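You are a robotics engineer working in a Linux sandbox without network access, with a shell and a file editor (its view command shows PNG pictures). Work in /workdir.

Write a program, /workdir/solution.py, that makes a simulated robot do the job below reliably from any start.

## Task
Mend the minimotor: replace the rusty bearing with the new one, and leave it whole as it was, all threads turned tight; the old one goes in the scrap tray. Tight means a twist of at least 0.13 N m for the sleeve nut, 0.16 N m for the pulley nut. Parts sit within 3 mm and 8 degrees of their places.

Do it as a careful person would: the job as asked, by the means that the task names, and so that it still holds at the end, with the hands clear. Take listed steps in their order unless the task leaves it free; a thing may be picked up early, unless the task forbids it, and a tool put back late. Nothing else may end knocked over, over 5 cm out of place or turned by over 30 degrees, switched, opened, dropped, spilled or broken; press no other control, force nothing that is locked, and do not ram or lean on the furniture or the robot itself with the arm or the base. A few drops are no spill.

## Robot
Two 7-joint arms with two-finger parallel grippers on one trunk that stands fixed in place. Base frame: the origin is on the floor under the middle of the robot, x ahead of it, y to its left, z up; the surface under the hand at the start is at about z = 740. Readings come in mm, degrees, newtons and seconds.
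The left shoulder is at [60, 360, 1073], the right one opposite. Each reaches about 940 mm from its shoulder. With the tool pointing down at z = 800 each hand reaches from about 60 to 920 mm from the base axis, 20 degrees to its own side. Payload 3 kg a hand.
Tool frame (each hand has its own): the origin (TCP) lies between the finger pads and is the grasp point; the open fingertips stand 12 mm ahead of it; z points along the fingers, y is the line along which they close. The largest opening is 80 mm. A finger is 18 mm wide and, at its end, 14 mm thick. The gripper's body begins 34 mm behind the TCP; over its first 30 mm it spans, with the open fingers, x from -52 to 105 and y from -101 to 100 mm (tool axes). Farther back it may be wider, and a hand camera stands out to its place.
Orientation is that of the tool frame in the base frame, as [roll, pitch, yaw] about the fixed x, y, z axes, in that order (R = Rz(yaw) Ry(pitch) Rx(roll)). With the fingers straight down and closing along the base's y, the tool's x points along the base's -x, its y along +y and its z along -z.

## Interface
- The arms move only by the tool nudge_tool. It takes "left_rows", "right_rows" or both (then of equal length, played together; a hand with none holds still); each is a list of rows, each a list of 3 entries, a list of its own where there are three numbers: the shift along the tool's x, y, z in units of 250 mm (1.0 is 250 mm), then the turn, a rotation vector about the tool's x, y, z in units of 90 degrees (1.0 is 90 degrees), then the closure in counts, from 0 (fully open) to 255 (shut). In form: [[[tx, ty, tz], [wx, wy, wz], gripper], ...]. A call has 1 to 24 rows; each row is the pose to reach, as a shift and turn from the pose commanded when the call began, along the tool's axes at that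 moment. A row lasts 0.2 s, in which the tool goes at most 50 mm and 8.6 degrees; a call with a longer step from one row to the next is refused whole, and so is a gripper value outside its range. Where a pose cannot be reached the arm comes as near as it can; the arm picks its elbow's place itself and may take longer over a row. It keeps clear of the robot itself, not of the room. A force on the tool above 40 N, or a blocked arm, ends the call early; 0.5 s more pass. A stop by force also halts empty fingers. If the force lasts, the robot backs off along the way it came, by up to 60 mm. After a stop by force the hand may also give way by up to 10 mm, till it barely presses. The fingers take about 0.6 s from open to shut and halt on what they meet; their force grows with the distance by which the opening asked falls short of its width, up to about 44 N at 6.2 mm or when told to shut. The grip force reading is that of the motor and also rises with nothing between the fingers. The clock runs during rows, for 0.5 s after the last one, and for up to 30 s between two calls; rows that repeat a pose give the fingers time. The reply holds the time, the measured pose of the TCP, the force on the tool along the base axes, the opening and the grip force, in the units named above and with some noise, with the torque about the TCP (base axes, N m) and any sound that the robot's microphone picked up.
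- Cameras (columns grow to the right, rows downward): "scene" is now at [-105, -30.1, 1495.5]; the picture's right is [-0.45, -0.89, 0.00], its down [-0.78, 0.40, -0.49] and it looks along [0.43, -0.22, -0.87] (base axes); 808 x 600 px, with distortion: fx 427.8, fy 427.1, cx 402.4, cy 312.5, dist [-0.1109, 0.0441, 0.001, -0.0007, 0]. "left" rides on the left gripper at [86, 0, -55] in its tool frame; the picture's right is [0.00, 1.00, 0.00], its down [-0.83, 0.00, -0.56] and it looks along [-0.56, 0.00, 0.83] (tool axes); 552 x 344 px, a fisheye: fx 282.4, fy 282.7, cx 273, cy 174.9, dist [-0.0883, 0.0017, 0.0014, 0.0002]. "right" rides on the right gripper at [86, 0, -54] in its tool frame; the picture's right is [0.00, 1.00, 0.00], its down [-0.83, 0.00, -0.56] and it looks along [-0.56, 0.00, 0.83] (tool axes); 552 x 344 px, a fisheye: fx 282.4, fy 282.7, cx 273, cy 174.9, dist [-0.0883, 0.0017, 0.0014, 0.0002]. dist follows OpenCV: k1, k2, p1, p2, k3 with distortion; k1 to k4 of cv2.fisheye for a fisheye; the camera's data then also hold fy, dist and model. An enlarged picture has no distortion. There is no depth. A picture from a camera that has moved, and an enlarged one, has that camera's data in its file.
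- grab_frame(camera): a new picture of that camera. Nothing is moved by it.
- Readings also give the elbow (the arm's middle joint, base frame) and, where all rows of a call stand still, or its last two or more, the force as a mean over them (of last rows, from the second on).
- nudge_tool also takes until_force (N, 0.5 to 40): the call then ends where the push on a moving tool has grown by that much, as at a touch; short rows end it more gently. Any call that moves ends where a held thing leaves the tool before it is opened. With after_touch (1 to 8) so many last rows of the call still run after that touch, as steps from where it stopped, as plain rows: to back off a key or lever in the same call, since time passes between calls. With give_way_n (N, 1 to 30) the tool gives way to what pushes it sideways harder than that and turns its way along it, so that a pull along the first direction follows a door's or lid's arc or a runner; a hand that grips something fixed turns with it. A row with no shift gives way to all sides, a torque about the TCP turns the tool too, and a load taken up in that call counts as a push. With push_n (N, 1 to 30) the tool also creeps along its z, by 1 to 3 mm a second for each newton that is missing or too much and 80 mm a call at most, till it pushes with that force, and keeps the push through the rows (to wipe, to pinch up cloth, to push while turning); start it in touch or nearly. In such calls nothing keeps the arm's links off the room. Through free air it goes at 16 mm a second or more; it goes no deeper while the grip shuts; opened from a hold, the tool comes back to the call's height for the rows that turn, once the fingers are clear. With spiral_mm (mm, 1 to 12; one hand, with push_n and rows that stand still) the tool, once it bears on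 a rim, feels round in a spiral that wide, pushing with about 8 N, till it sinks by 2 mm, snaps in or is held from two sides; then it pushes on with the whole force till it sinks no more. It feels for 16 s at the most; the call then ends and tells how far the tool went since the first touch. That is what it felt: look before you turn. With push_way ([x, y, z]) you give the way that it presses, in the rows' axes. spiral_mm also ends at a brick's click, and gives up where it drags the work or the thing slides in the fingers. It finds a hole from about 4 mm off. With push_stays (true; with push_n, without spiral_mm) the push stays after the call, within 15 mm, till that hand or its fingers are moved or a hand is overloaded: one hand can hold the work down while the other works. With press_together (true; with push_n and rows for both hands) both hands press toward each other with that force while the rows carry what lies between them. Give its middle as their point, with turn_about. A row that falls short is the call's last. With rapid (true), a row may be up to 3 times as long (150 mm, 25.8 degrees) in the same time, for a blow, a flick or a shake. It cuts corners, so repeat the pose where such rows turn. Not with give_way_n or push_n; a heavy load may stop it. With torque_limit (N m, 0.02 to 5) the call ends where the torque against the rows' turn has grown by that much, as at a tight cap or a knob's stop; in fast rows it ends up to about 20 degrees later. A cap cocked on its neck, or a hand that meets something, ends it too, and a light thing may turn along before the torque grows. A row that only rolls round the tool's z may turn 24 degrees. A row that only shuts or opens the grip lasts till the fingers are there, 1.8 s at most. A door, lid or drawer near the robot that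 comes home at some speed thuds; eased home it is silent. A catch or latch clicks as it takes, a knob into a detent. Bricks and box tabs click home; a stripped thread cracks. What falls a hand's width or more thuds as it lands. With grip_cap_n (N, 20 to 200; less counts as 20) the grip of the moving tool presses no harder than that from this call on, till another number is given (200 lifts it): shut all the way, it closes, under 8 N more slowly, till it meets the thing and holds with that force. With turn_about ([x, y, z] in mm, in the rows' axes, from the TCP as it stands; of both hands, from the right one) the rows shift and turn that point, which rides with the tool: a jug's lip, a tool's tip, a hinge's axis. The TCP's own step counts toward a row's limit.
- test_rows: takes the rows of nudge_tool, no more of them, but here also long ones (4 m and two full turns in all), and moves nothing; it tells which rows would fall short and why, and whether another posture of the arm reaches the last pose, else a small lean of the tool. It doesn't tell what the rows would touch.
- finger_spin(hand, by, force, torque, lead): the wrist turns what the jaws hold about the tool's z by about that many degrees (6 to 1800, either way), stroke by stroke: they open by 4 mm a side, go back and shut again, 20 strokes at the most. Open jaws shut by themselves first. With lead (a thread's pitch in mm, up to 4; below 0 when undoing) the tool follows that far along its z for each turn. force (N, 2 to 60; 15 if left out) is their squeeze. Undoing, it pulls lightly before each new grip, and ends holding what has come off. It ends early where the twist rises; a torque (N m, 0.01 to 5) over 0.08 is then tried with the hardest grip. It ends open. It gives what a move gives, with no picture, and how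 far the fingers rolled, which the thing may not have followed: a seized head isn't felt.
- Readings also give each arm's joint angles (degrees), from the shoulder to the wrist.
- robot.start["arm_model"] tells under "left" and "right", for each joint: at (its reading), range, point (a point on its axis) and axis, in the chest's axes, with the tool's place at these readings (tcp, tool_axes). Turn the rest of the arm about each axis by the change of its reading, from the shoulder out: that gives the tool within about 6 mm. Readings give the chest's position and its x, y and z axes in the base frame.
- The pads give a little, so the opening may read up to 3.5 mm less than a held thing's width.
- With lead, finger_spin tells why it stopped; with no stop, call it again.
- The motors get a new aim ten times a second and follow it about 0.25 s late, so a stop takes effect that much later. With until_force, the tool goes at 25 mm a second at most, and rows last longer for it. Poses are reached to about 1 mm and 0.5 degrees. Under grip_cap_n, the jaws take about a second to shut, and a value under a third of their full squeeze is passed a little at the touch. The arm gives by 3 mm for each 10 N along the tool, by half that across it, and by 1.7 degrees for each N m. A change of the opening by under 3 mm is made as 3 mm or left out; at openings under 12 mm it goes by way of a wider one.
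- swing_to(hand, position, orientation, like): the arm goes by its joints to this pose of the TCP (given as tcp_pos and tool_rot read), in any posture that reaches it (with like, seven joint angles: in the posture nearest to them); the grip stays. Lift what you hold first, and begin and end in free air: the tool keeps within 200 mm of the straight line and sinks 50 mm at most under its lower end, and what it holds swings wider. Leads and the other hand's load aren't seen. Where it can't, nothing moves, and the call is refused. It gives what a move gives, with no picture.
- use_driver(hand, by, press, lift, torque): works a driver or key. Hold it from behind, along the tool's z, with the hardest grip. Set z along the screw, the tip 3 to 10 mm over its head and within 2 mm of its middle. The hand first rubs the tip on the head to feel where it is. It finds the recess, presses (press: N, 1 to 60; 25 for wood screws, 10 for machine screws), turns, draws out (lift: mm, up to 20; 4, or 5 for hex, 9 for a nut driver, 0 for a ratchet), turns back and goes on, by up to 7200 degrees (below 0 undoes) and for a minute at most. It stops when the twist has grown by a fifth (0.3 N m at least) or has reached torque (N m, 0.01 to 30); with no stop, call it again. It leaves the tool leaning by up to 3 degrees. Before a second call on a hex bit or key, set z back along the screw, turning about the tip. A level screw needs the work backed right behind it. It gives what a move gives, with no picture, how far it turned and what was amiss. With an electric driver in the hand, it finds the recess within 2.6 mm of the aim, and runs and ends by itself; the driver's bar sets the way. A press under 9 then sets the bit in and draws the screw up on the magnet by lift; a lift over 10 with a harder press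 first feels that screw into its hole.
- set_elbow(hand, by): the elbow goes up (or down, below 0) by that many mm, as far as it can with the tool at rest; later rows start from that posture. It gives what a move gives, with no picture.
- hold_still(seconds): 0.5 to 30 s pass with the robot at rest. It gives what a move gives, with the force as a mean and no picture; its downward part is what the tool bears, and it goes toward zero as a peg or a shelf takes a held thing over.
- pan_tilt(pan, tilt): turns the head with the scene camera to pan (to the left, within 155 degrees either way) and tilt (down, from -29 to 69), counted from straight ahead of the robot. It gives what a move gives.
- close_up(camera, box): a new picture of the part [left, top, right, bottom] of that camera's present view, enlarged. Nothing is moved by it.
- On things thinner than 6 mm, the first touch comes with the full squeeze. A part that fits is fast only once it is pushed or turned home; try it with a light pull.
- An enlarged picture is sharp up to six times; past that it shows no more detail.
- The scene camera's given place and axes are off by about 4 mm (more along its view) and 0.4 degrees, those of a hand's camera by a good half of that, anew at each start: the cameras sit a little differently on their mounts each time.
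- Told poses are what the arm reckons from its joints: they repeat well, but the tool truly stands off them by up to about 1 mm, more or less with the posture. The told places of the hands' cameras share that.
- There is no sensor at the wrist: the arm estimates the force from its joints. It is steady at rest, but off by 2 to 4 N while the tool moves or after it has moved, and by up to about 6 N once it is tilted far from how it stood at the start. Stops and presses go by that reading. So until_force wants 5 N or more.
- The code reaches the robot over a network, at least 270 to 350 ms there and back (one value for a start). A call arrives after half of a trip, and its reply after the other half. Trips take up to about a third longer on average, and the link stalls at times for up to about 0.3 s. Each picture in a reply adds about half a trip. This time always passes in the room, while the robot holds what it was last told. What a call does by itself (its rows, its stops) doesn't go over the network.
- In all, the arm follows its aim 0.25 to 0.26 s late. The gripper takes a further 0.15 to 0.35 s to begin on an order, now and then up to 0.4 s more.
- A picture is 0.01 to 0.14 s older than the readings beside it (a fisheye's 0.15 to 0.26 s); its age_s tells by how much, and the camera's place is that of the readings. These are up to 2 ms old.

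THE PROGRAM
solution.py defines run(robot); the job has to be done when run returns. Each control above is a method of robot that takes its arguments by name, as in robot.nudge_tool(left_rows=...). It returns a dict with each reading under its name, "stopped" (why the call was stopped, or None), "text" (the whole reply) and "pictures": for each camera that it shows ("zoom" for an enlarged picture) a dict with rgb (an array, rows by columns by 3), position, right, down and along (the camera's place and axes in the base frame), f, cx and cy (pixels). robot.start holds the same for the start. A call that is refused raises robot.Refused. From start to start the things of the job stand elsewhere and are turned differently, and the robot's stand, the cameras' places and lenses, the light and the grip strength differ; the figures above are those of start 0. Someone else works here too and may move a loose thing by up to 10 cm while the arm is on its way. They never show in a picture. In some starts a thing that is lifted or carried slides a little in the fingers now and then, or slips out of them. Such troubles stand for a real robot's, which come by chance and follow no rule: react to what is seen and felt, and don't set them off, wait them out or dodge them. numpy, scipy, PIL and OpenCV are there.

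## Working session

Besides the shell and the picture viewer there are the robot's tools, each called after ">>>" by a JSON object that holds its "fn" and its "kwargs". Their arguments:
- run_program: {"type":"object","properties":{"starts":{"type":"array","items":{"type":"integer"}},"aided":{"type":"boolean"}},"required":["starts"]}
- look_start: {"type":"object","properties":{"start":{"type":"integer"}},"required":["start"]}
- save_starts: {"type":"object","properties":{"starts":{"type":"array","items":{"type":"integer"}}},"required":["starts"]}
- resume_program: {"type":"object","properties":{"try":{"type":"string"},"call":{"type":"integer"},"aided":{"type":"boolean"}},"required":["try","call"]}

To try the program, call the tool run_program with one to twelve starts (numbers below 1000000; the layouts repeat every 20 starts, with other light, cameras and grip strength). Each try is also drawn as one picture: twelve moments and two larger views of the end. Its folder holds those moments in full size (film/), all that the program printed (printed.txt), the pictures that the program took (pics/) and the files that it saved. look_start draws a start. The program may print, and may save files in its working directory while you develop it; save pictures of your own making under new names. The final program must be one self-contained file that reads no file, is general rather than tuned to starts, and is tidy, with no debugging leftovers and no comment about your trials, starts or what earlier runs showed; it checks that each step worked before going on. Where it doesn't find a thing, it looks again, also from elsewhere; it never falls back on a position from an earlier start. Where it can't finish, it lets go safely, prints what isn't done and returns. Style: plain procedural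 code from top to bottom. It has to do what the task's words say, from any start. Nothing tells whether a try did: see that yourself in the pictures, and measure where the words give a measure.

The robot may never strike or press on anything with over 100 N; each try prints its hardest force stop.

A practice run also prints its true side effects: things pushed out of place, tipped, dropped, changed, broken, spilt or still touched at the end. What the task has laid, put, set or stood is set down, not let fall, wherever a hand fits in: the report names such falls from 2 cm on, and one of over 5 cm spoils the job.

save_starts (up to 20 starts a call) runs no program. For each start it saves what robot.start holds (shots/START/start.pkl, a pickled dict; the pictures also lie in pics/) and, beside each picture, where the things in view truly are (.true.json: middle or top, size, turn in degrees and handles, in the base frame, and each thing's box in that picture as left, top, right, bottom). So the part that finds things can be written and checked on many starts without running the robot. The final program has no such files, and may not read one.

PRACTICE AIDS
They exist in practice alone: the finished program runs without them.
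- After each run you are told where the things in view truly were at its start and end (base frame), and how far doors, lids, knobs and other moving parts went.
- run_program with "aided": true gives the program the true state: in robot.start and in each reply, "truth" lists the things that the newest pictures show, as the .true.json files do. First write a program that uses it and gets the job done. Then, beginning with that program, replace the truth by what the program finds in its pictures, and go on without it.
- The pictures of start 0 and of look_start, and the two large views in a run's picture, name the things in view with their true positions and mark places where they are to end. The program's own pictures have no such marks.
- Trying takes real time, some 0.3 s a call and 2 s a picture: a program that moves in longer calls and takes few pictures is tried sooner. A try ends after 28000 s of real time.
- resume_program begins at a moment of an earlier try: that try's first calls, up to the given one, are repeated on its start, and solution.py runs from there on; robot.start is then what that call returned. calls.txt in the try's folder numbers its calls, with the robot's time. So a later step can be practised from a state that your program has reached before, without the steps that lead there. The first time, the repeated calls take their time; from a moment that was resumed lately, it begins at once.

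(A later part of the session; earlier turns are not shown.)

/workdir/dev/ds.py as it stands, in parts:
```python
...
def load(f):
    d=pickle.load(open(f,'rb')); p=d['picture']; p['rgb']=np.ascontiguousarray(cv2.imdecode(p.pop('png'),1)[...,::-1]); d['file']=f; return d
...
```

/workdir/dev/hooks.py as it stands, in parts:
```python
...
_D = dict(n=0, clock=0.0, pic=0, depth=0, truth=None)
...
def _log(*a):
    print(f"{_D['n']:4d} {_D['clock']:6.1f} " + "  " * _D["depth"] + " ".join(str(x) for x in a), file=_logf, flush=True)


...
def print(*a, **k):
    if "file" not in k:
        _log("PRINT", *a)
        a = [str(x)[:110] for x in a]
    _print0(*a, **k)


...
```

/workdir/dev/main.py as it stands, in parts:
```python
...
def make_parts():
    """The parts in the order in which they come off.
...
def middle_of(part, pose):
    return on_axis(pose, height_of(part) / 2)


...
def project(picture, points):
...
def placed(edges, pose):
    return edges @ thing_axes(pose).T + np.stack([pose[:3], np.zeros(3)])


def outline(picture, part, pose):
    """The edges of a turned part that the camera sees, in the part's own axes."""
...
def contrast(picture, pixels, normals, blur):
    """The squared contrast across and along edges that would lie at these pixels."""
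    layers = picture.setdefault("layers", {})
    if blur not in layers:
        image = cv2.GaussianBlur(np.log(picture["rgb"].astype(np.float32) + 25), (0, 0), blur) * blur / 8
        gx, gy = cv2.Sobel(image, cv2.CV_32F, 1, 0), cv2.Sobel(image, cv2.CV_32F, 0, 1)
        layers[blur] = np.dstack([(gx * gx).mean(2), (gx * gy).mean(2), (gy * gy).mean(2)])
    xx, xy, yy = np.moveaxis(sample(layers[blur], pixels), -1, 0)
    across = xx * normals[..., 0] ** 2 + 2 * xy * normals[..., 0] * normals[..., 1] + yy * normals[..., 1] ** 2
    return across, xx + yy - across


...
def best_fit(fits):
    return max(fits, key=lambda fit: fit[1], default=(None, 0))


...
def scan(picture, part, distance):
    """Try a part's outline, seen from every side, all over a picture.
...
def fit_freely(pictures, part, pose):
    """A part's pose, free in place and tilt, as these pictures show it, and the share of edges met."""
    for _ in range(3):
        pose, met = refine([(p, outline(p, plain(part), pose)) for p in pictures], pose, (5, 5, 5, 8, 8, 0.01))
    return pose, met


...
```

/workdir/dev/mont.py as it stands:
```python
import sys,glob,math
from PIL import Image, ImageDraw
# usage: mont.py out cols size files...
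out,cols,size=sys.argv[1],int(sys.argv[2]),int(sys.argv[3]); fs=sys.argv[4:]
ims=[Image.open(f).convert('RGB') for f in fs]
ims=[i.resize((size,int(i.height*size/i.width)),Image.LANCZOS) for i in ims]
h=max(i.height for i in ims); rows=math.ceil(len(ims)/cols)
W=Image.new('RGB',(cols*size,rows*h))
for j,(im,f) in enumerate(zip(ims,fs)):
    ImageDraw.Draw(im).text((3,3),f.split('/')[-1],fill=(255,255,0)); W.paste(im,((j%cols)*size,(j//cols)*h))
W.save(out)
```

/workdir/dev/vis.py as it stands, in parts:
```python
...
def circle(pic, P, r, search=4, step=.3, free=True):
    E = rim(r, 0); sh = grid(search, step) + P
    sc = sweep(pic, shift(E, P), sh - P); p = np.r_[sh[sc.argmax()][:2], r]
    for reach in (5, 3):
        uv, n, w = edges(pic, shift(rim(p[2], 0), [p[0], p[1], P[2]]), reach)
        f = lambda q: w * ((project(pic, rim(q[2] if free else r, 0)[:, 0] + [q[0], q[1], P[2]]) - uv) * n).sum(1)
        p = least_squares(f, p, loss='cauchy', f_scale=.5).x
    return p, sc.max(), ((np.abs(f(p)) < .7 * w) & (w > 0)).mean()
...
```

```bash
cd /workdir; sed -n 880,1333p dev/main.py
```

```text
def search(robot, job, part):
    """Look for a part that may lie anyhow: under the hand, then patch by patch, the nearest first."""
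    hand, board = job[part["hand"]], job["board"]
    here = at_height(hand["tcp"], BOARD_TOP)
    patches = [spot(board, x, y)[:3] for x in (-210, -70, 70, 190) for y in range(-350, 351, 140)]
    patches += [spot(board, 0, 0, z)[:3] for z in (125, 150, 175)] + [here] * bool(apart(here, board) > 70)
    part["at"], best = None, (None, FEW_EDGES)
    for point in sorted(patches, key=lambda point: apart(point, here)):
        for sighting in sightings(robot, job, part, point):
            best = best_fit([best, sighting])
            if best[1] > MANY_EDGES:
                return best[0]
    if best[0] is None:
        raise Trouble(f"the {part['name']} isn't to be found")
    return best[0]


# ---------------------------------------------------------------- taking a part

def home_of(job, part):
    return spot(job[part["hand"]]["motor"], *part["home"])


def is_home(job, part):
    """Whether a part is in its place on the motor, or somewhere on its thread."""
    at, home = part["at"], home_of(job, part)
    return apart(at, home) < 3 and at[4] < 5 and -3 < at[2] - home[2] < part["thread"] + 2.5


def grip_choices(job, part):
    """Ways to grip a part as it lies: as usual, or so that it can be stood up as far as may be, or else anyhow."""
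    at, choices = part["at"], []
    first = part["yaw"] + (at if "key" in part else job["board"])[3]
    for step in YAW_STEPS:
        yaw, cost = first + step, abs(step) / 30
        ahead, aside, up = thing_axes(at)[:, 2] @ turned(yaw)
        tilt, askew = bearing_of([up, ahead]), np.degrees(np.arcsin(min(abs(aside), 1)))
        if askew < 20:
            off_key = abs(wrapped(step, part.get("key", 15))) > 20
            pose = np.r_[on_axis(at, part["hold"]), yaw, part["lean"] + tilt]
            choices.append((cost + askew / 2 + 20 * off_key, pose, part["width"]))
        for lean in (-32, -24, -12, 0, 20, 35, 44, 50):
            if askew < 20:
                height, width = part["waist"]
                to_stand = wrapped(lean - tilt - 10)
                effort = 30 + askew / 2 + abs(to_stand) / 5 + max(0, abs(to_stand) - 45)
            elif askew > 78:
                height, width, effort = height_of(part) / 2, height_of(part) - 1, 300 + abs(lean) / 10 - askew
            else:
                continue
            point = on_axis(at, height)
            point[2] = max(point[2], lowest(part, at) + 17)
            choices += [(cost + effort + 3 * abs(off), np.r_[point + turned(yaw)[:, 0] * off, yaw, lean], width)
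                        for off in (0, -5, 5)]
    return [(cost + 40 * sum(np.abs(pose - missed).max() < 10 for missed in part["missed"]), pose, width)
            for cost, pose, width in choices if -45 < pose[4] < 65]


def choose_grip(robot, job, part):
    """The hand's pose for gripping a part, and the width that the jaws will read."""
    if is_home(job, part):
        yaw = part["yaw"] + home_of(job, part)[3]
        return np.r_[on_axis(part["at"], part["hold"]), yaw, part["lean"]], part["width"]
    pose, width = best_choice(robot, job, part, grip_choices(job, part))
    if pose is None:
        raise Trouble(f"there is no room for the hand at the {part['name']}")
    return pose, width


def go_over(robot, job, part):
    """Bring the open hand over a part, looking for it as need be; returns the pose for gripping it."""
    hand, searched = job[part["hand"]], None
    for _ in range(4):
        if part["at"] is None:
            part["at"] = search(robot, job, part)
        pose, hand["gauge"] = choose_grip(robot, job, part)
        open_jaws(robot, hand)
        travel(robot, hand, raised(pose, 35))
        found = sight(robot, hand, part, part["at"])
        if found is not None:
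            pose, part["at"] = shifted(pose, found[:3] - part["at"][:3]), found
            return pose
        if searched is not None and apart(searched, part["at"]) < 2:
            return pose
        searched, part["at"] = part["at"], None
    raise Trouble(f"the {part['name']} isn't where it is seen from afar")


def shut_on(robot, hand, part):
    """Grip a part; the jaws bring it to their middle and square to them."""
    set_jaws(robot, hand, 0)
    if not grips(hand):
        raise Lost(f"the fingers missed the {part['name']}")
    hand["holds"] = part
    axes, middle, across = thing_axes(part["at"]), middle_of(part, part["at"]), hand["axes"][:, 1]
    askew = axes[:, 2] @ across
    squared = across * np.sign(askew) if abs(askew) > 0.7 else axes[:, 2] - askew * across
    note_grip(hand, centred(part, middle + across * ((hand["tcp"] - middle) @ across),
                            about(np.cross(axes[:, 2], squared), np.degrees(1)) @ axes))


def lift(robot, hand, by, step, force):
    """Lift the held part gently; if it jams, lower it again."""
    start = pose_of(hand)
    if slide(robot, hand, raised(start, by), step, until_force=force):
        slide(robot, hand, start, 2, until_force=8)
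        raise Lost(f"the {hand['holds']['name']} jams on its way up")


def take(robot, job, part):
    """Grip a part, unscrewing it if it is on its thread, and lift it clear."""
    hand = job[part["hand"]]
    pose = go_over(robot, job, part)
    part["missed"].append(pose)
    move(robot, hand, raised(pose, 25), 10)
    slide(robot, hand, pose, 3, until_force=8)
    if hand["tcp"][2] > pose[2] + 1.5:
        raise Lost(f"the fingers met something at the {part['name']}")
    if "pitch" in part and is_home(job, part):
        unscrew(robot, job, part)
    else:
        shut_on(robot, hand, part)
        lift(robot, hand, 6, 2, 30)
    on_motor = middle_of(part, part["at"])[2] > BOARD_TOP + BODY_TOP
    lift(robot, hand, max(8, on_motor * (BOARD_TOP + part["mouth"] + 2 - held_pose(hand)[2])), 5, 15)
    part["missed"].pop()
    part["at"] = None


# ---------------------------------------------------------------- threads

def roll(robot, hand, moves, pitch=0.0, step=24, **options):
    """Turn the wrist by (angle, shut) moves; above 0 undoes, and shut jaws follow the pitch."""
    rows, angle, rise, jaws = [], 0.0, 0.0, hand["opening"]
    for by, shut in moves:
        count, opening = int(np.ceil(abs(by) / step)), 0 if shut else hand["gauge"] + PLAY
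        for change in [0] * (opening != jaws) + [by / max(count, 1)] * count:
            angle += change
            rise += change * pitch / 360 * shut
            rows.append((np.array([0, 0, -rise]), np.array([0, 0, -angle]), opening))
        jaws = opening
    return play(robot, hand, rows, **options)["stopped"]


def strokes(robot, hand, part, count, way):
    """So many strokes, each with a turn back of the open hand; way 1 undoes, -1 does up."""
    stroke = [(way * part["stroke"], True), (-way * part["stroke"], False)]
    in_a_call = 24 // (part["stroke"] // 12 + 2)
    for done in range(0, count, in_a_call):
        if roll(robot, hand, stroke * min(in_a_call, count - done), part["pitch"]):
            raise Trouble(f"the hand was stopped while turning the {part['name']}")


def strokes_for(part, length):
    return int(length / part["pitch"] * 360 / part["stroke"])


def unscrew(robot, job, part):
    """Turn a nut off its thread; ends holding it, a little lifted."""
    hand, top = job[part["hand"]], home_of(job, part)[2] + part["thread"]
    count = strokes_for(part, top - part["at"][2]) + 1 if part["at"][2] < top - 1 else 0
    part["at"] = at_height(part["at"], top)
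    pose = np.r_[on_axis(part["at"], part["hold"]), pose_of(hand)[3], 0]
    for _ in range(8):
        if count:
            roll(robot, hand, [(-part["stroke"], False)])
            strokes(robot, hand, part, count, 1)
            roll(robot, hand, [(part["stroke"], False)])
        move(robot, hand, pose, 3)
        shut_on(robot, hand, part)
        if not slide(robot, hand, raised(pose, 7), 1.5, until_force=6):
            return
        open_jaws(robot, hand)
        move(robot, hand, pose, 3)
        count = 360 // part["stroke"] + 1
    raise Trouble(f"the {part['name']} doesn't come off its thread")


def screw_on(robot, job, part):
    """Run a nut that is held on its thread's start down, and turn it till the twist stops the wrist thrice."""
    hand = job[part["hand"]]
    hand["holds"] = None
    yaw, count = pose_of(hand)[3], strokes_for(part, part["thread"]) - 1
    strokes(robot, hand, part, 1, -1)
    move(robot, hand, np.r_[on_axis(part["at"], part["hold"] - 0.5), yaw, 0], 3)
    strokes(robot, hand, part, count - 1, -1)
    part["at"] = at_height(part["at"], home_of(job, part)[2])
    pose = np.r_[on_axis(part["at"], part["hold"]), yaw, 0]
    to_go, signs = part["turn"] - count * part["stroke"], 0
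    for _ in range(20):
        move(robot, hand, pose, 3)
        set_jaws(robot, hand, 0)
        if to_go > 0:
            roll(robot, hand, [(-min(to_go + 5, part["stroke"]), True)], part["pitch"], 15)
            to_go -= part["stroke"]
        elif roll(robot, hand, [(-48, True)], 0, 8, torque_limit=part["tight"] + 0.04):
            signs += 1
            roll(robot, hand, [(-12, True)], 0, 4)
        else:
            signs = max(0, signs - 1)
        roll(robot, hand, [(yaw - pose_of(hand)[3], False)])
        if signs == 3:
            return
    raise Trouble(f"the {part['name']} doesn't get tight")


# ---------------------------------------------------------------- putting a part down

def let_go(robot, hand):
    open_jaws(robot, hand)
    move(robot, hand, raised(pose_of(hand), 35), 12)


def check_place(robot, job, part, place, tolerance):
    """See that a part stands where it was put."""
    found = sight(robot, job[part["hand"]], part, place)
    part["at"] = found = search(robot, job, part) if found is None else found
    if np.linalg.norm(found[:3] - place[:3]) > tolerance or found[4] > 5:
        raise Lost(f"the {part['name']} doesn't stand where it was put")


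def at_rest(job, part, pose):
    """Where a part comes to rest that is let go at a pose: upright, on its side or upside down."""
    rest = centred(part, middle_of(part, pose), thing_axes(np.r_[pose[:4], 90 * round(pose[4] / 90), pose[5]]))
    return raised(rest, ground(job, middle_of(part, rest)) - lowest(part, rest))


def landings(job, part, places):
    """Ways to set the held part down at these places: steadily, and as upright and as low as may be."""
    hand, choices = job[part["hand"]], []
    *_, first, standing = pose_for(hand, places[0])
    for lean in [standing] * bool(-42 < standing < 62) + list(range(-42, 63, 4)):
        pose = np.array([0, 0, 0, 0, lean], float)
        held = held_pose(hand, pose)
        drop = max(0, lowest(part, held) + 2 - hand_points(hand, pose, hand["gauge"])[:, 2].min())
        rest = round(at_rest(job, part, held)[4])
        off, slack = abs(held[4] - rest), 10 if rest or part["shape"] is SLEEVE else 25
        effort = rest * 0.7 + off + 10 * max(0, off - slack) + 2 * drop
        for step in YAW_STEPS if drop < 15 and off < slack + 8 else []:
            offset = turned(first + step) @ np.r_[middle_of(part, held)[:2], lowest(part, held) - drop]
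            choices += [(effort + abs(step) / 30 + rank / 3, np.r_[place[:3] - offset, first + step, lean], hand["gauge"])
                        for rank, place in enumerate(places)]
    return choices


def set_down(robot, job, part, pose):
    """Lower the held part till it rests and let go; tells whether it was let go."""
    hand = job[part["hand"]]
    travel(robot, hand, raised(pose, 16))
    middle = middle_of(part, held_pose(hand, pose))
    place = upright(*middle[:2], ground(job, middle), job["board"][3])
    measure_grip(robot, hand)
    pose, _ = best_choice(robot, job, part, landings(job, part, [place]), lambda other: abs(other[3] - pose[3]) < 8)
    if pose is None:
        return False
    move(robot, hand, raised(pose, 4), 8)
    slide(robot, hand, raised(pose, -1.5), 1, until_force=6)
    if hand["tcp"][2] > pose[2] + 2.5:
        return False
    rest = at_rest(job, part, held_pose(hand))
    let_go(robot, hand)
    if rest[4] < 5:
        check_place(robot, job, part, rest, 12)
    return True


def free_places(job, part):
    """Places on the hand's half of the board, the roomiest first."""
    board, side, reach = job["board"], job[part["hand"]]["side"], int(BOARD_SIZE[0] / 2 - radius_of(part)) - 20
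    places = [spot(board, x - BOARD_TO_MOTOR, y * side) for x in range(-reach, reach, 25) for y in range(110, 290, 25)]
    places = [place for place in places if ground(job, place[:3]) == BOARD_TOP and room_at(job, part, place) > 8]
    return sorted(places, key=lambda place: -room_at(job, part, place))[:30]


def room_at(job, part, place):
    return gap_to(obstacles(job, part["name"]), raised(place, 5)[None, :3]) - radius_of(part)


def park(robot, job, part):
    """Set the held part down where a good grip can take it again; tells whether it came by the usual grip."""
    hand = job[part["hand"]]
    usual, own = held_as_usual(hand), spot(job["board"], *part.get("park", (0, 0)))
    places = [own] if usual and room_at(job, part, own) > 8 else []

    def can_be_taken(pose):
        there = dict(part, at=at_rest(job, part, held_pose(hand, pose)), missed=[])
        choices = grip_choices(job, there)
        cheapest = min(cost for cost, _, _ in choices)
        return best_choice(robot, job, there, [c for c in choices if c[0] < cheapest + 12])[0] is not None

    for attempt in range(4):
        if attempt or not places:
            places = free_places(job, part)[5 * max(0, attempt - 1):]
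        pose = best_choice(robot, job, part, landings(job, part, places), can_be_taken)[0] if places else None
        if pose is not None and set_down(robot, job, part, pose):
            return usual and part["at"] is not None
    raise Trouble(f"there is no free place for the {part['name']}")


def scrap(robot, job, part):
    """Set the rusty bearing down in the tray; tells whether it stands there."""
    hand = job[part["hand"]]
    for _ in range(5):
        tray = job["tray"]
        place = upright(*spot(tray, 0, 0, TRAY_FLOOR)[:3])
        pose, _ = best_choice(robot, job, part, [c for c in landings(job, part, [place]) if c[0] < 50])
        if pose is None:
            return False
        travel(robot, hand, raised(pose, 45))
        seen = find_tray(look_wide(robot, hand), tray, 220)
        job["tray"] = survey(robot)[1] if seen is None else seen
        if seen is not None and apart(seen, tray) < 8:
            return set_down(robot, job, part, pose) and part["at"] is not None
    raise Trouble("the tray isn't to be made out")


# ---------------------------------------------------------------- putting a part back

def seat(robot, hand, place, mouth):
    """Lower the held part onto its stud or the shaft, feeling round where it catches; tells if it is down."""
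    move(robot, hand, pose_for(hand, at_height(place, mouth + 4)), 10)
    slide(robot, hand, pose_for(hand, raised(place, -4)), 2, until_force=6)
    for _ in range(2):
        if held_pose(hand)[2] > place[2] + 2.2:
            play(robot, hand, still(hand, 3), push_n=8, spiral_mm=3, push_way=(-hand["axes"][2]).tolist())
    return held_pose(hand)[2] <= place[2] + 2.2


def press_home(robot, hand):
    """Push the bearing along the shaft, harder each time, till it snaps in."""
    for force in (26, 31, 36):
        start = pose_of(hand)
        reply = play(robot, hand, rows_for(hand, line_to(start, raised(start, -23), 1)), until_force=force)
        if "snap" in reply["text"] or "click" in reply["text"]:
            return
    raise Trouble("the new bearing doesn't snap home")


def fit(robot, job, part):
    """Put the held part in its place on the motor and make it fast; tells whether its grip allowed that."""
    hand, on_stud, shield_on = job[part["hand"]], part["home"][1] != 0, part["home"][2] > 110
    if not held_as_usual(hand):
        return False
    above = BOARD_TOP + (STUD_TOP if on_stud else SHAFT_TOP) + 16
    travel(robot, hand, pose_for(hand, at_height(home_of(job, part), above)))
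    measure_grip(robot, hand)
    if shield_on:
        sight_motor(robot, hand, True)
    place, mouth = raised(home_of(job, part), part["thread"]), hand["motor"][2] + part["mouth"]
    if on_stud:
        place = sight_stud(robot, hand, place)
    for _ in range(4):
        if not held_as_usual(hand):
            return False
        travel(robot, hand, pose_for(hand, at_height(place, mouth + 16)))
        measure_grip(robot, hand)
        if seat(robot, hand, place, mouth):
            break
        lift(robot, hand, max(1, mouth + 5 - held_pose(hand)[2]), 5, 15)
    else:
        return False
    part["at"] = upright(*held_pose(hand)[:2], *place[2:4])
    if "pitch" in part:
        screw_on(robot, job, part)
    if "blue" in part:
        press_home(robot, hand)
    let_go(robot, hand)
    check_place(robot, job, part, part["at"], 2.5)
    return True


# ---------------------------------------------------------------- the job

def handle(robot, job, part, deliver):
    """Take a part and deliver it; park it for a better grip if need be, and begin again if it gets away."""
    hand = job[part["hand"]]
    part["missed"] = []
    for _ in range(12):
        try:
            take(robot, job, part)
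            if deliver(robot, job, part):
                return
            if hand["holds"]:
                park(robot, job, part)
        except Lost as trouble:
            print(f"{trouble}; trying again")
            part["at"] = None
            let_go(robot, hand)
    raise Trouble(f"the {part['name']} got away again and again")


def get_ready(robot, job):
    job["board"], job["tray"] = survey(robot)
    stand_by(robot, job, job["left"])
    calibrate(robot, job["right"], job["board"])
    stand_by(robot, job, job["right"])
    calibrate(robot, job["left"], at_height(job["right"]["motor"], BOARD_TOP))
    job["board"] = at_height(job["left"]["motor"], BOARD_TOP)
    for part in job["parts"].values():
        part["at"] = None if "blue" in part else home_of(job, part)


def look_inside(robot, job, name):
    """Change hands and measure the open motor from above."""
    hand = job[name]
    stand_by(robot, job, job["left" if name == "right" else "right"])
    for yaw in (60, 20, -30):
        travel(robot, hand, np.r_[hand["motor"][:2], TRAVEL - 20, yaw * hand["side"], LEAN])
        if sight_motor(robot, hand, False):
            return
    raise Trouble("the bearing and the studs aren't to be made out")


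def plan(robot, job):
    """The job as (what, how) steps."""
    parts = job["parts"]
    outer = [part for part in parts.values() if "park" in part]
    steps = [("find the motor", lambda: get_ready(robot, job))]
    steps += [(f"take off the {p['name']}", lambda p=p: handle(robot, job, p, park)) for p in outer]
    steps += [("look at the rusty bearing", lambda: look_inside(robot, job, "right")),
              ("scrap the rusty bearing", lambda: handle(robot, job, parts["rusty bearing"], scrap)),
              ("press on the new bearing", lambda: handle(robot, job, parts["new bearing"], fit)),
              ("look at the new bearing", lambda: look_inside(robot, job, "left"))]
    steps += [(f"put back the {p['name']}", lambda p=p: handle(robot, job, p, fit)) for p in reversed(outer)]
    return steps


def withdraw(robot, job):
    """Lower whatever is still held till it rests, let go, and take the hands away."""
    for hand in (job["left"], job["right"]):
        try:
            if hand["holds"]:
                down, hand["holds"] = BOARD_TOP - BOARD_THICKNESS - lowest(hand["holds"], held_pose(hand)), None
                slide(robot, hand, raised(pose_of(hand), down), 3, until_force=6)
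            if hand["opening"] == 0:
                open_jaws(robot, hand)
            if "board" in job:
                stand_by(robot, job, hand)
        except (Trouble, robot.Refused) as trouble:
            print(f"The {hand['name']} hand stays where it is: {trouble}")


def run(robot):
    job = dict(parts=make_parts(), left=make_hand(robot, "left", 1), right=make_hand(robot, "right", -1))
    steps = plan(robot, job)
    for done, (what, step) in enumerate(steps):
        try:
            step()
        except (Trouble, robot.Refused) as trouble:
            print(f"Stopped: {trouble}. Not done: {', '.join(what for what, _ in steps[done:])}.")
            break
    else:
        print("The minimotor has its new bearing and is whole again.")
    withdraw(robot, job)
```

```bash
cd /workdir; cat dev/hooks.py; cat dev/build.py; cat dev/x_drop.py; cat dev/ds.py; cat dev/lg.py
```

```text
# ================================================================ DEV HOOKS
import sys as _sys, pickle as _pickle, base64 as _b64, time as _time, traceback as _tb, re as _re, os as _os
np.set_printoptions(precision=2, suppress=True, linewidth=220)
_D = dict(n=0, clock=0.0, pic=0, depth=0, truth=None)
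_logf = open("log.txt", "w")


def _log(*a):
    print(f"{_D['n']:4d} {_D['clock']:6.1f} " + "  " * _D["depth"] + " ".join(str(x) for x in a), file=_logf, flush=True)


class _Robot:
    def __init__(self, robot):
        self._r = robot
        self.start, self.Refused = robot.start, robot.Refused

    def __getattr__(self, name):
        f = getattr(self._r, name)

        def call(**k):
            _D["n"] += 1
            try:
                r = f(**k)
            except self._r.Refused as e:
                _log("REFUSED", name, e)
                raise
            _D["clock"] = r.get("clock", _D["clock"]) or _D["clock"]
            if r.get("truth"):
                _D["truth"] = r["truth"]
            if name == "nudge_tool":
                h = "left" if "left_rows" in k else "right"
                opts = {a: (np.round(b, 2).tolist() if a == "push_way" else b) for a, b in k.items() if "rows" not in a}
                heard = _re.findall(r"heard[^\n]*", r["text"])
                _log(f". {h[0]} {len(k[h + '_rows'])}r", opts or "", r[h + "_tcp_pos"], r[h + "_tool_rot"], "F", r[h + "_ft_force"],
                     "M", r[h + "_moment"], "w", r[h + "_width"], "g", r[h + "_grip_force"], "j7", r[h + "_joint angles"][6], "J", np.round(r[h + "_joint angles"]).astype(int).tolist(), "E", np.round(r[h + "_elbow"]).astype(int).tolist(),
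                     ("STOP " + str(r["stopped"])[:200]) if r["stopped"] else "", heard or "")
                if "spiral_mm" in k or "short" in r["text"]:
                    _log("   text:", " | ".join(l for l in r["text"].split("\n") if not _re.match(r"(left|right|chest|clock|head)[_ :]", l))[:500])
            elif name == "test_rows":
                _log(". test", r["text"][:160].replace("\n", " "))
            return r
        return call


def _short(x):
    if isinstance(x, dict):
        return x.get("name", "")
    if isinstance(x, np.ndarray):
        return str(x) if x.size < 13 else ""
    if isinstance(x, (list, tuple)):
        return "(" + ",".join(_short(y) for y in x) + ")" if len(x) < 4 else ""
    if isinstance(x, float):
        return f"{x:.2f}"
    if isinstance(x, (int, str, bool)) or x is None:
        return str(x)
    return ""


def _trace(name):
    if name not in globals():
        return
    f = globals()[name]

    def g(*a, **k):
        _log(">", name, *[s for s in map(_short, a) if s])
        _D["depth"] += 1
        try:
            r = f(*a, **k)
        except Exception as e:
            _D["depth"] -= 1
            _log("!", name, type(e).__name__, e)
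            raise
        _D["depth"] -= 1
        if r is not None:
            _log("<", name, _short(r))
        return r
    globals()[name] = g


for _n in ("survey calibrate sight measure_grip search sight_motor sight_pin go_over take seat put check_place handle unscrew "
           "screw_on park scrap press_home fit clear_pose look_inside withdraw find_tray recover tighten").split():
    _trace(_n)

_match0 = match


def match(picture, edges, guesses, *a, **k):
    t = _time.process_time()
    pose, met = _match0(picture, edges, guesses, *a, **k)
    guess = guesses[len(guesses) // 2]
    _D["pic"] += 1
    who = _sys._getframe(1).f_code.co_name
    part = _sys._getframe(1).f_locals.get("part", {}).get("name")
    im = np.ascontiguousarray(picture["rgb"][..., ::-1]).copy()
    for u, v in project(picture, placed(edges, pose)[:, 0]):
        if abs(u) < 5000 and abs(v) < 5000:
            cv2.circle(im, (int(u * 16), int(v * 16)), 16, (0, 255, 0), -1, cv2.LINE_AA, 4)
    cv2.putText(im, f"{who} {met:.2f}", (5, im.shape[0] - 8), 0, 0.7, (0, 255, 255), 2)
    cv2.imwrite(f"m{_D['pic']:03d}.jpg", im)
    keep = {a: b for a, b in picture.items() if a not in ("layers", "rgb")}
    keep["png"] = cv2.imencode(".jpg", picture["rgb"][..., ::-1], [cv2.IMWRITE_JPEG_QUALITY, 97])[1]
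    _pickle.dump(dict(picture=keep, edges=edges, guess=guess, pose=pose, met=met, who=who, part=part), open(f"m{_D['pic']:03d}.pkl", "wb"))
    _log(f"match m{_D['pic']:03d} {who} met {met:.2f} pose", pose, "off", pose - guess, f"cpu {_time.process_time() - t:.1f}")
    if _D["truth"]:
        near = [x for x in _D["truth"] if "centre" in x and np.linalg.norm(np.array(x["centre"][:2]) - pose[:2]) < 10]
        _log("   truth", [(x["name"], x["centre"], x.get("yaw")) for x in near if "board" not in x["name"]])
    return pose, met


def _truth_line(robot, names=None):
    r = robot.grab_frame(camera="scene")
    return [(x["name"], x.get("centre"), x.get("yaw")) for x in r.get("truth") or [] if _re.search("nut|collar|pulley|shield|bearing$", x["name"])]


_find0 = find_oblong


def find_oblong(*a):
    r = _find0(*a)
    _log("oblong", _short(r))
    return r


_plan0 = plan


def plan(robot, job):
    first = 0
    if _RESUME:
        first, state, _D["n"] = _pickle.loads(_b64.b64decode(_RESUME))
        for name in ("left", "right"):
            state[name]["mount"]["rgb"] = np.zeros(state[name]["mount"]["rgb"], np.uint8)
            job[name].update(state[name])
        for name, at in state["at"].items():
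            job["parts"][name].update(at)
        job.update(state["rest"])

    def wrap(i, what, step):
        def g():
            if _STOP is not None and i >= _STOP:
                raise SystemExit
            state = {n: dict(job[n], mount=dict(job[n]["mount"], rgb=job[n]["mount"]["rgb"].shape)) for n in ("left", "right")}
            fresh = make_parts()
            state["at"] = {n: {k: v for k, v in p.items() if k == "at" or k not in fresh[n]} for n, p in job["parts"].items()}
            state["rest"] = {k: v for k, v in job.items() if k not in ("left", "right", "parts")}
            _pickle.dump((i, state, _D["n"]), open(f"state{i:02d}.pkl", "wb"))
            _log("=====", i, what)
            step()
            if i == 0:
                _log("lens", job["left"]["lens"], job["right"]["lens"], "motor", job["left"]["motor"], job["right"]["motor"])
        return what, g
    return [wrap(i, w, s) for i, (w, s) in enumerate(_plan0(robot, job))][first:]


_run0, _print0 = run, print


def print(*a, **k):
    if "file" not in k:
        _log("PRINT", *a)
        a = [str(x)[:110] for x in a]
    _print0(*a, **k)


_hand0 = make_hand


def run(robot):
    r = _Robot(robot)
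    if _RESUME:
        state = _pickle.loads(_b64.b64decode(_RESUME))[1]
        globals()["make_hand"] = lambda robot, name, side: {}
    try:
        _run0(r)
    except SystemExit:
        _log("dev stop")
    except Exception:
        _log(_tb.format_exc())
        _print0(_tb.format_exc()[-800:])
    _log("END")
    _print0("calls", _D["n"], "clock", _D["clock"])
# usage: build.py [RUN STEP] [stop=N] | final
import sys,base64,pickle
a=[x for x in sys.argv[1:] if '=' not in x]; kw=dict(x.split('=') for x in sys.argv[1:] if '=' in x)
src=open('/workdir/dev/main.py').read()
if a==['final']:
    open('/workdir/solution.py','w').write(src); sys.exit()
res=None
if a:
    raw=open(f'/workdir/runs/{a[0]}/state{int(a[1]):02d}.pkl','rb').read(); res=base64.b64encode(raw).decode()
    print('resume at call',pickle.loads(raw)[2])
extra=open(kw['extra']).read() if 'extra' in kw else ''
open('/workdir/solution.py','w').write(src+f"\n_RESUME={res!r}\n_STOP={kw.get('stop')}\n"+open('/workdir/dev/hooks.py').read()+extra)

# ---- drop experiment
import random as _rnd
_A = dict(left=None, k=0)
_play1 = play


def play(robot, hand, rows, **o):
    if _A["left"] is not None and hand["holds"] and not o:
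        if _A["left"] < len(rows):
            i = _A["left"]
            rows = rows[:i] + [(s, t, hand["holds"]["opening"] + 8) for s, t, _ in rows[i:i + 4]]
            _A["left"] = None
        else:
            _A["left"] -= len(rows)
    return _play1(robot, hand, rows, **o)


def _record(robot, job, part, at):
    hand = job[part["hand"]]
    robot.hold_still(seconds=3)
    move(robot, hand, at_height(pose_of(hand), max(TRAVEL, hand["tcp"][2])), 15)
    set_jaws(robot, hand, 80)
    pics, truth = [], {}
    for x, y, yaw in ((20, 200, 0), (-60, 60, 0), (20, -170, 0), (100, 30, 0)):
        place = spot(job["board"], x, y)
        try:
            travel(robot, hand, np.r_[place[:2], TRAVEL + 20, yaw, 34])
        except Trouble:
            continue
        r = robot.grab_frame(camera=hand["name"])
        p = as_picture(r["pictures"][hand["name"]], hand["lens"])
        pics.append((p, r["truth"]))
    _A["k"] += 1
    _pickle.dump(dict(part=part["name"], pics=pics, board=job["board"], tray=job["tray"], at=at,
                      parts={n: p["at"] for n, p in job["parts"].items()}), open(f"drop{_A['k']:02d}.pkl", "wb"))
    key = part["name"].replace("left ", "").replace("right ", "")
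    seen = {tuple(x["centre"]) for _, t in pics for x in t if "centre" in x and (x["name"].endswith(key))}
    _log("DROP", _A["k"], part["name"], "from", at[:3] - job["board"][:3], "->", [np.round(np.array(c) - job["board"][:3]).tolist() for c in seen])
    return [np.array(c) for c in seen], hand


def _dropper(robot, job, part):
    hand = job[part["hand"]]
    y = part.get("park", (0, -200))
    _A["left"] = _rnd.randrange(1, 16)
    try:
        travel(robot, hand, pose_for(hand, raised(spot(job["board"], *y), 20), pose_of(hand)[3]))
        _A["left"] = None
        set_jaws(robot, hand, part["opening"])
    except Dropped:
        pass
    _A["left"], hand["holds"] = None, None
    at = held_pose(hand)
    old = part["at"]
    seen, hand = _record(robot, job, part, at)
    if any(np.linalg.norm(c[:2] - old[:2]) < 3 for c in seen) and on_motor(job, part):
        set_jaws(robot, hand, part["opening"])
        raise Dropped("fell back")
    part["at"] = None


def _plan0(robot, job):
    _rnd.seed(int(abs(robot.start["left_tcp_pos"][0]) * 1000 + robot.start["pictures"]["scene"]["f"] * 1000))
    parts = job["parts"]
    outer = [part for part in parts.values() if "park" in part]
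    steps = [("find the motor", lambda: get_ready(robot, job))]
    steps += [(f"take off the {p['name']}", lambda p=p: handle(robot, job, p, _dropper)) for p in outer]
    steps += [("look at the rusty bearing", lambda: look_inside(robot, job, "right")),
              ("scrap the rusty bearing", lambda: handle(robot, job, parts["rusty bearing"], _dropper))]
    return steps
import sys,re,glob,pickle; sys.path.insert(0,'/workdir/dev')
import numpy as np, cv2
import main as M
np.set_printoptions(precision=2, suppress=True, linewidth=200)
def load(f):
    d=pickle.load(open(f,'rb')); p=d['picture']; p['rgb']=np.ascontiguousarray(cv2.imdecode(p.pop('png'),1)[...,::-1]); d['file']=f; return d
def index(pattern):
    out=[]
    for run in sorted(glob.glob(f'/workdir/runs/{pattern}')):
        part=None; step=None
        for l in open(run+'/log.txt'):
            m=re.search(r'===== (\d+)',l)
            if m: step=int(m[1])
            m=re.search(r'> (sight|measure_grip) (left|right) ([a-z ]+)',l)
            if m: part=m[3].strip()
            m=re.search(r'> sight_pin \w+ \(([\d.]+),',l)
            if m: part='pin'+m[1]
            m=re.search(r'match (m\d+) (\w+) met ([\d.]+)',l)
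            if m: out.append(dict(file=f'{run}/{m[1]}.pkl',who=m[2],part=part if m[2] not in('calibrate','sight_motor') else None,met=float(m[3]),step=step))
    return out
def overlay(p,edges,pose,out=None):
    im=np.ascontiguousarray(p['rgb'][...,::-1]).copy()
    for u,v in M.project(p,M.placed(edges,pose)[:,0]):
        cv2.circle(im,(int(u*16),int(v*16)),16,(0,255,0),-1,cv2.LINE_AA,4)
    if out: cv2.imwrite(out,im)
    return im
# usage: lg.py RUN [from_call [to_call]] [level]  level 0: steps/matches/stops, 1: + calls, 2: all
import sys,re
a=sys.argv[1:]; run=a[0]; lo=int(a[1]) if len(a)>1 else 0; hi=int(a[2]) if len(a)>2 else 99999; lv=int(a[3]) if len(a)>3 else 0
for l in open(f'/workdir/runs/{run}/log.txt'):
    m=re.match(r'\s*(\d+)\s+([\d.]+) (.*)',l)
    if not m: print(l.rstrip()); continue
    n,t,s=int(m[1]),m[2],m[3].strip()
    if not lo<=n<=hi: continue
    if s.startswith('truth') and lv<2: continue
    if 'calibrate met' in s and lv<2: continue
    if s[0] in '<>' and (lv<1 or s[0]=='<' or re.match(r'> (sight|measure|seat|go_over|clear|handle|check)',s)) and lv<2: continue
    if s.startswith('. ') and lv<1 and 'STOP' not in s and 'heard' not in s: continue
    if s.startswith('. test every'): continue
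    s=re.sub(r'stopped in row (\d+) \(\w+ hand\): ',r'r\1 ',s)
    s=s.replace('the force on the tool changed by as much as was asked','touch')
    s=re.sub(r'; the commanded pose.*','',s)
    if lv<2:
        s=re.sub(r" j7 [-\d.]+( J \[[^]]*\] E \[[^]]*\])?",'',s); s=re.sub(r"M \[[^,]*,[^,]*, ",'M [',s); s=s.replace("'until_force'",'uf').replace(', ',' ')
        s=re.sub(r', .push_way[^}]*','',s); s=re.sub(r' cpu [\d.]+','',s); s=s.replace('match ','')
    s=re.sub(r'\s+',' ',s).replace('[ ','[').replace(' ]',']')
    print(n,t,s[:260])
```

```bash
cd /workdir; python3 - <<'EOF'
s=open('dev/hooks.py').read()
s=s.replace('''for _n in ("survey calibrate sight measure_grip search sight_motor sight_pin go_over take seat put check_place handle unscrew "
           "screw_on park scrap press_home fit clear_pose look_inside withdraw find_tray recover tighten").split():''',
'''for _n in ("survey calibrate sight measure_grip search sight_motor sight_stud go_over take seat set_down check_place handle unscrew "
           "screw_on park scrap press_home fit choose_grip look_inside withdraw find_tray view_from_above rake").split():''')
s=s.replace('''def _truth_line(''','''def _keep(picture):
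    keep = {a: b for a, b in picture.items() if a not in ("layers", "rgb")}
    keep["png"] = cv2.imencode(".jpg", picture["rgb"][..., ::-1], [cv2.IMWRITE_JPEG_QUALITY, 97])[1]
    return keep


def _true_ones(name):
    key = name.replace("left ", "").replace("right ", "")
    return [(x["name"], x["centre"], x.get("yaw"), x.get("size")) for x in _D["truth"] or [] if "centre" in x and x["name"].endswith(key)]


_view0, _sightings0 = view_from_above, sightings


def view_from_above(robot, job, part, point, slant, radius):
    p = _view0(robot, job, part, point, slant, radius)
    if p is not None:
        _D["pic"] += 1
        _D["views"] = (_D.get("views", [])[:1] if slant else []) + [(_D["pic"], p)]
        cv2.imwrite(f"m{_D['pic']:03d}.jpg", p["rgb"][..., ::-1])
        _pickle.dump(dict(picture=_keep(p), who="view", part=part["name"], point=point, slant=slant, truth=_D["truth"], board=job["board"], tray=job["tray"],
                          ats={n: q["at"] for n, q in job["parts"].items()}), open(f"m{_D['pic']:03d}.pkl", "wb"))
        _log(f"view m{_D['pic']:03d} slant {slant} rel", point[:3] - job["board"][:3], _true_ones(part["name"]))
    return p


def sightings(robot, job, part, point):
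    t = _time.process_time()
    for pose, met in _sightings0(robot, job, part, point):
        for n, p in _D["views"]:
            im = np.ascontiguousarray(p["rgb"][..., ::-1]).copy()
            for u, v in project(p, placed(outline(p, part, pose), pose)[:, 0]):
                if abs(u) < 5000 and abs(v) < 5000:
                    cv2.circle(im, (int(u * 16), int(v * 16)), 12, (0, 255, 0), -1, cv2.LINE_AA, 4)
            cv2.putText(im, f"{part['name']} {met:.2f}", (5, im.shape[0] - 8), 0, 0.7, (0, 255, 255), 2)
            cv2.imwrite(f"s{_D['views'][-1][0]:03d}_{n:03d}.jpg", im)
        _log(f"SIGHTING s{_D['views'][-1][0]:03d} {part['name']} credit {met:.2f} pose", pose, "middle", middle_of(part, pose), f"cpu {_time.process_time() - t:.1f}")
        yield pose, met


def _truth_line(''')
s=s.replace('''    keep = {a: b for a, b in picture.items() if a not in ("layers", "rgb")}
    keep["png"] = cv2.imencode(".jpg", picture["rgb"][..., ::-1], [cv2.IMWRITE_JPEG_QUALITY, 97])[1]
    _pickle.dump(dict(picture=keep, edges''','''    _pickle.dump(dict(picture=_keep(picture), edges''')
open('dev/hooks.py','w').write(s)
EOF
cat > /tmp/t2.py <<'EOF'
import sys,time; sys.path.insert(0,'/workdir/dev')
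from ds import *
for n in (85,86,87):
    d=load(f'/workdir/runs/028_start21/m0{n}.pkl'); p=d['picture']
    print(n,d['who'],d['part'],d['met'],d['pose'],p['position'],p['f'],p['rgb'].shape,p.get('model'))
    part=M.make_parts()['pulley nut']
    t=time.time()
    dist=np.linalg.norm(d['pose'][:3]-p['position'])
    places=M.scan(p,part,dist); print('scan',time.time()-t)
    for poses in places:
        fits=[M.fit_freely([p],part,q) for q in poses]
        print([(round(m,2),round(q[4])) for q,m in fits], M.best_fit(fits)[0])
    print(time.time()-t)
EOF
python3 /tmp/t2.py
```

```text
85 sight pulley nut 0.3772455089820359 [400.82 246.78 756.97   0.73  -0.    -0.  ] [ 392.01  284.48 1081.34] 1480.9 (552, 552, 3) NoneTraceback (most recent call last):
  File "/tmp/t2.py", line 9, in <module>
    places=M.scan(p,part,dist); print('scan',time.time()-t)
  File "/workdir/dev/main.py", line 640, in scan
    pixels = cell * np.indices(np.array(picture["rgb"].shape[:2]) // cell + 1, float)[::-1].transpose(1, 2, 0)
                    ~~~~~~~~~~^^^^^^^^^^^^^^^^^^^^^^^^^^^^^^^^^^^^^^^^^^^^^^^^^^^^^^^
    res = empty((N,) + dimensions, dtype=dtype)
TypeError: 'numpy.float64' object cannot be interpreted as an integer
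```

```bash
cd /workdir; python3 - <<'EOF'
s=open('dev/main.py').read()
s=s.replace('''    pixels = cell * np.indices(np.array(picture["rgb"].shape[:2]) // cell + 1, float)[::-1].transpose(1, 2, 0)
    rows, columns = pixels.shape[:2]
''','''    rows, columns = (int(size / cell) + 1 for size in picture["rgb"].shape[:2])
    pixels = cell * np.dstack(np.meshgrid(range(columns), range(rows)))
''')
open('dev/main.py','w').write(s)
EOF
python3 /tmp/t2.py
```

```text
85 sight pulley nut 0.3772455089820359 [400.82 246.78 756.97   0.73  -0.    -0.  ] [ 392.01  284.48 1081.34] 1480.9 (552, 552, 3) NoneTraceback (most recent call last):
  File "/tmp/t2.py", line 9, in <module>
    places=M.scan(p,part,dist); print('scan',time.time()-t)
  File "/workdir/dev/main.py", line 642, in scan
    maps = [edge_likeness(picture, pixels, turned(a)[:2, 0], max(1.2, cell / 2)) for a in range(0, 180, 15)]
            ~~~~~~~~~~~~~^^^^^^^^^^^^^^^^^^^^^^^^^^^^^^^^^^^^^^^^^^^^^^^^^^^^^^^
  File "/workdir/dev/main.py", line 550, in edge_likeness
    across, along = contrast(picture, pixels, normals, blur)
                    ~~~~~~~~^^^^^^^^^^^^^^^^^^^^^^^^^^^^^^^^
  File "/workdir/dev/main.py", line 541, in contrast
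    gx, gy = cv2.Sobel(image, cv2.CV_32F, 1, 0), cv2.Sobel(image, cv2.CV_32F, 0, 1)
             ~~~~~~~~~^^^^^^^^^^^^^^^^^^^^^^^^^
cv2.error: OpenCV(4.12.0) /io/opencv/modules/imgproc/src/filter.simd.hpp:3096: error: (-213:The function/feature is not implemented) Unsupported combination of buffer format (=22), and destination format (=21) in function 'getLinearColumnFilter'
```

```bash
cd /workdir; python3 - <<'EOF'
s=open('dev/main.py').read()
s=s.replace('''(0, 0), blur) * blur / 8
        gx, gy = cv2.Sobel(image, cv2.CV_32F, 1, 0), cv2.Sobel(image, cv2.CV_32F, 0, 1)
''','''(0, 0), blur)
        gx, gy = (cv2.Sobel(image, cv2.CV_32F, *way, scale=blur / 8) for way in ((1, 0), (0, 1)))
''')
open('dev/main.py','w').write(s)
EOF
python3 /tmp/t2.py
```

```text
85 sight pulley nut 0.3772455089820359 [400.82 246.78 756.97   0.73  -0.    -0.  ] [ 392.01  284.48 1081.34] 1480.9 (552, 552, 3) None
scan 0.2582521438598633
[(np.float64(0.58), 7), (np.float64(0.57), 179), (np.float64(0.27), 46), (np.float64(0.35), 30), (np.float64(0.27), 44)] [401.31 244.45 748.84 -90.18   6.58 101.5 ]
[(np.float64(0.44), 85), (np.float64(0.53), 95), (np.float64(0.06), 5), (np.float64(0.06), 59), (np.float64(0.06), 174)] [346.91 281.98 755.21 179.28  95.35   0.01]
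[(np.float64(0.44), 85), (np.float64(0.52), 95), (np.float64(0.08), 7), (np.float64(0.05), 60), (np.float64(0.06), 173)] [346.95 251.45 755.19 174.58  95.35   0.09]
[(np.float64(0.45), 85), (np.float64(0.53), 95), (np.float64(0.05), 5), (np.float64(0.04), 57), (np.float64(0.08), 59)] [ 346.92  285.99  755.28 -179.53   95.35   -0.  ]
0.6501612663269043
86 sight pulley nut 0.2375 [398.5  249.7  756.96   0.73  -0.    -0.  ] [339.58 304.33 863.51] 1341.3 (552, 552, 3) None
scan 0.1530284881591797
[(np.float64(0.66), 0), (np.float64(0.27), 170), (np.float64(0.3), 49), (np.float64(0.28), 133), (np.float64(0.19), 48)] [400.82 246.74 753.21 136.71   0.13  -0.67]
[(np.float64(0.27), 91), (np.float64(0.15), 40), (np.float64(0.16), 141), (np.float64(0.14), 78), (np.float64(0.13), 99)] [415.74 232.26 761.8  -44.27  91.2  135.68]
[(np.float64(0.1), 123), (np.float64(0.14), 65), (np.float64(0.13), 57), (np.float64(0.1), 56), (np.float64(0.11), 53)] [ 396.    233.35  759.98 -137.34   64.51   84.11]
[(np.float64(0.14), 44), (np.float64(0.12), 26), (np.float64(0.11), 128), (np.float64(0.14), 99), (np.float64(0.15), 94)] [389.49 251.12 758.53 138.26  93.5  -31.67]
0.5718240737915039
87 sight pulley nut 0.6625 [400.43 247.06 753.8    0.73   0.     0.  ] [339.58 304.33 863.51] 520.3 (552, 552, 3) None
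scan 0.29726600646972656
[(np.float64(0.58), 3), (np.float64(0.52), 176), (np.float64(0.39), 46), (np.float64(0.39), 134), (np.float64(0.34), 47)] [401.16 246.31 752.87 136.69   3.08 135.28]
[(np.float64(0.25), 87), (np.float64(0.34), 83), (np.float64(0.23), 63), (np.float64(0.2), 129), (np.float64(0.17), 59)] [ 409.25  205.67  776.94   95.01   82.65 -138.77]
[(np.float64(0.29), 90), (np.float64(0.32), 82), (np.float64(0.29), 50), (np.float64(0.25), 132), (np.float64(0.23), 110)] [439.77 241.83 778.5  178.03  81.91  51.36]
[(np.float64(0.52), 99), (np.float64(0.19), 69), (np.float64(0.13), 44), (np.float64(0.13), 12), (np.float64(0.11), 135)] [365.07 236.76 739.18  27.5   99.36 179.6 ]
0.7113792896270752
```

```bash
cd /workdir; python3 dev/mont.py view/a.png 3 500 runs/028_start21/m085.jpg runs/028_start21/m086.jpg runs/028_start21/m087.jpg
```

```text
(no output)
```

View /workdir/view/a.png

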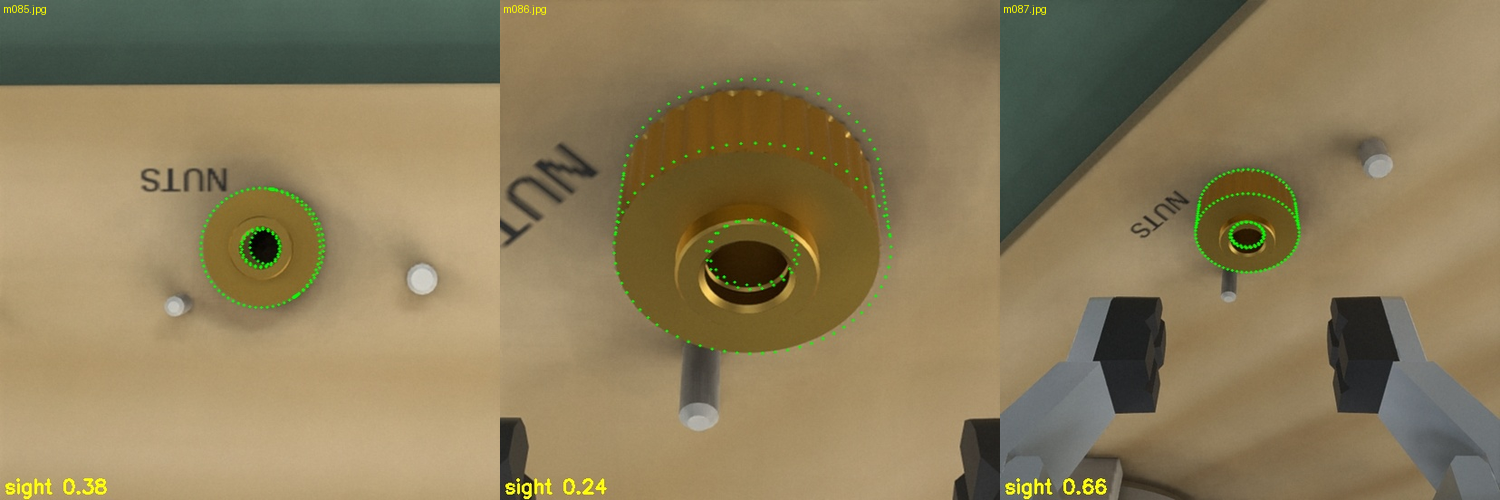

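```bash
cd /workdir; python3 dev/build.py && python3 -c "import solution" && rm -f log.txt
```

```text
(no output)
```

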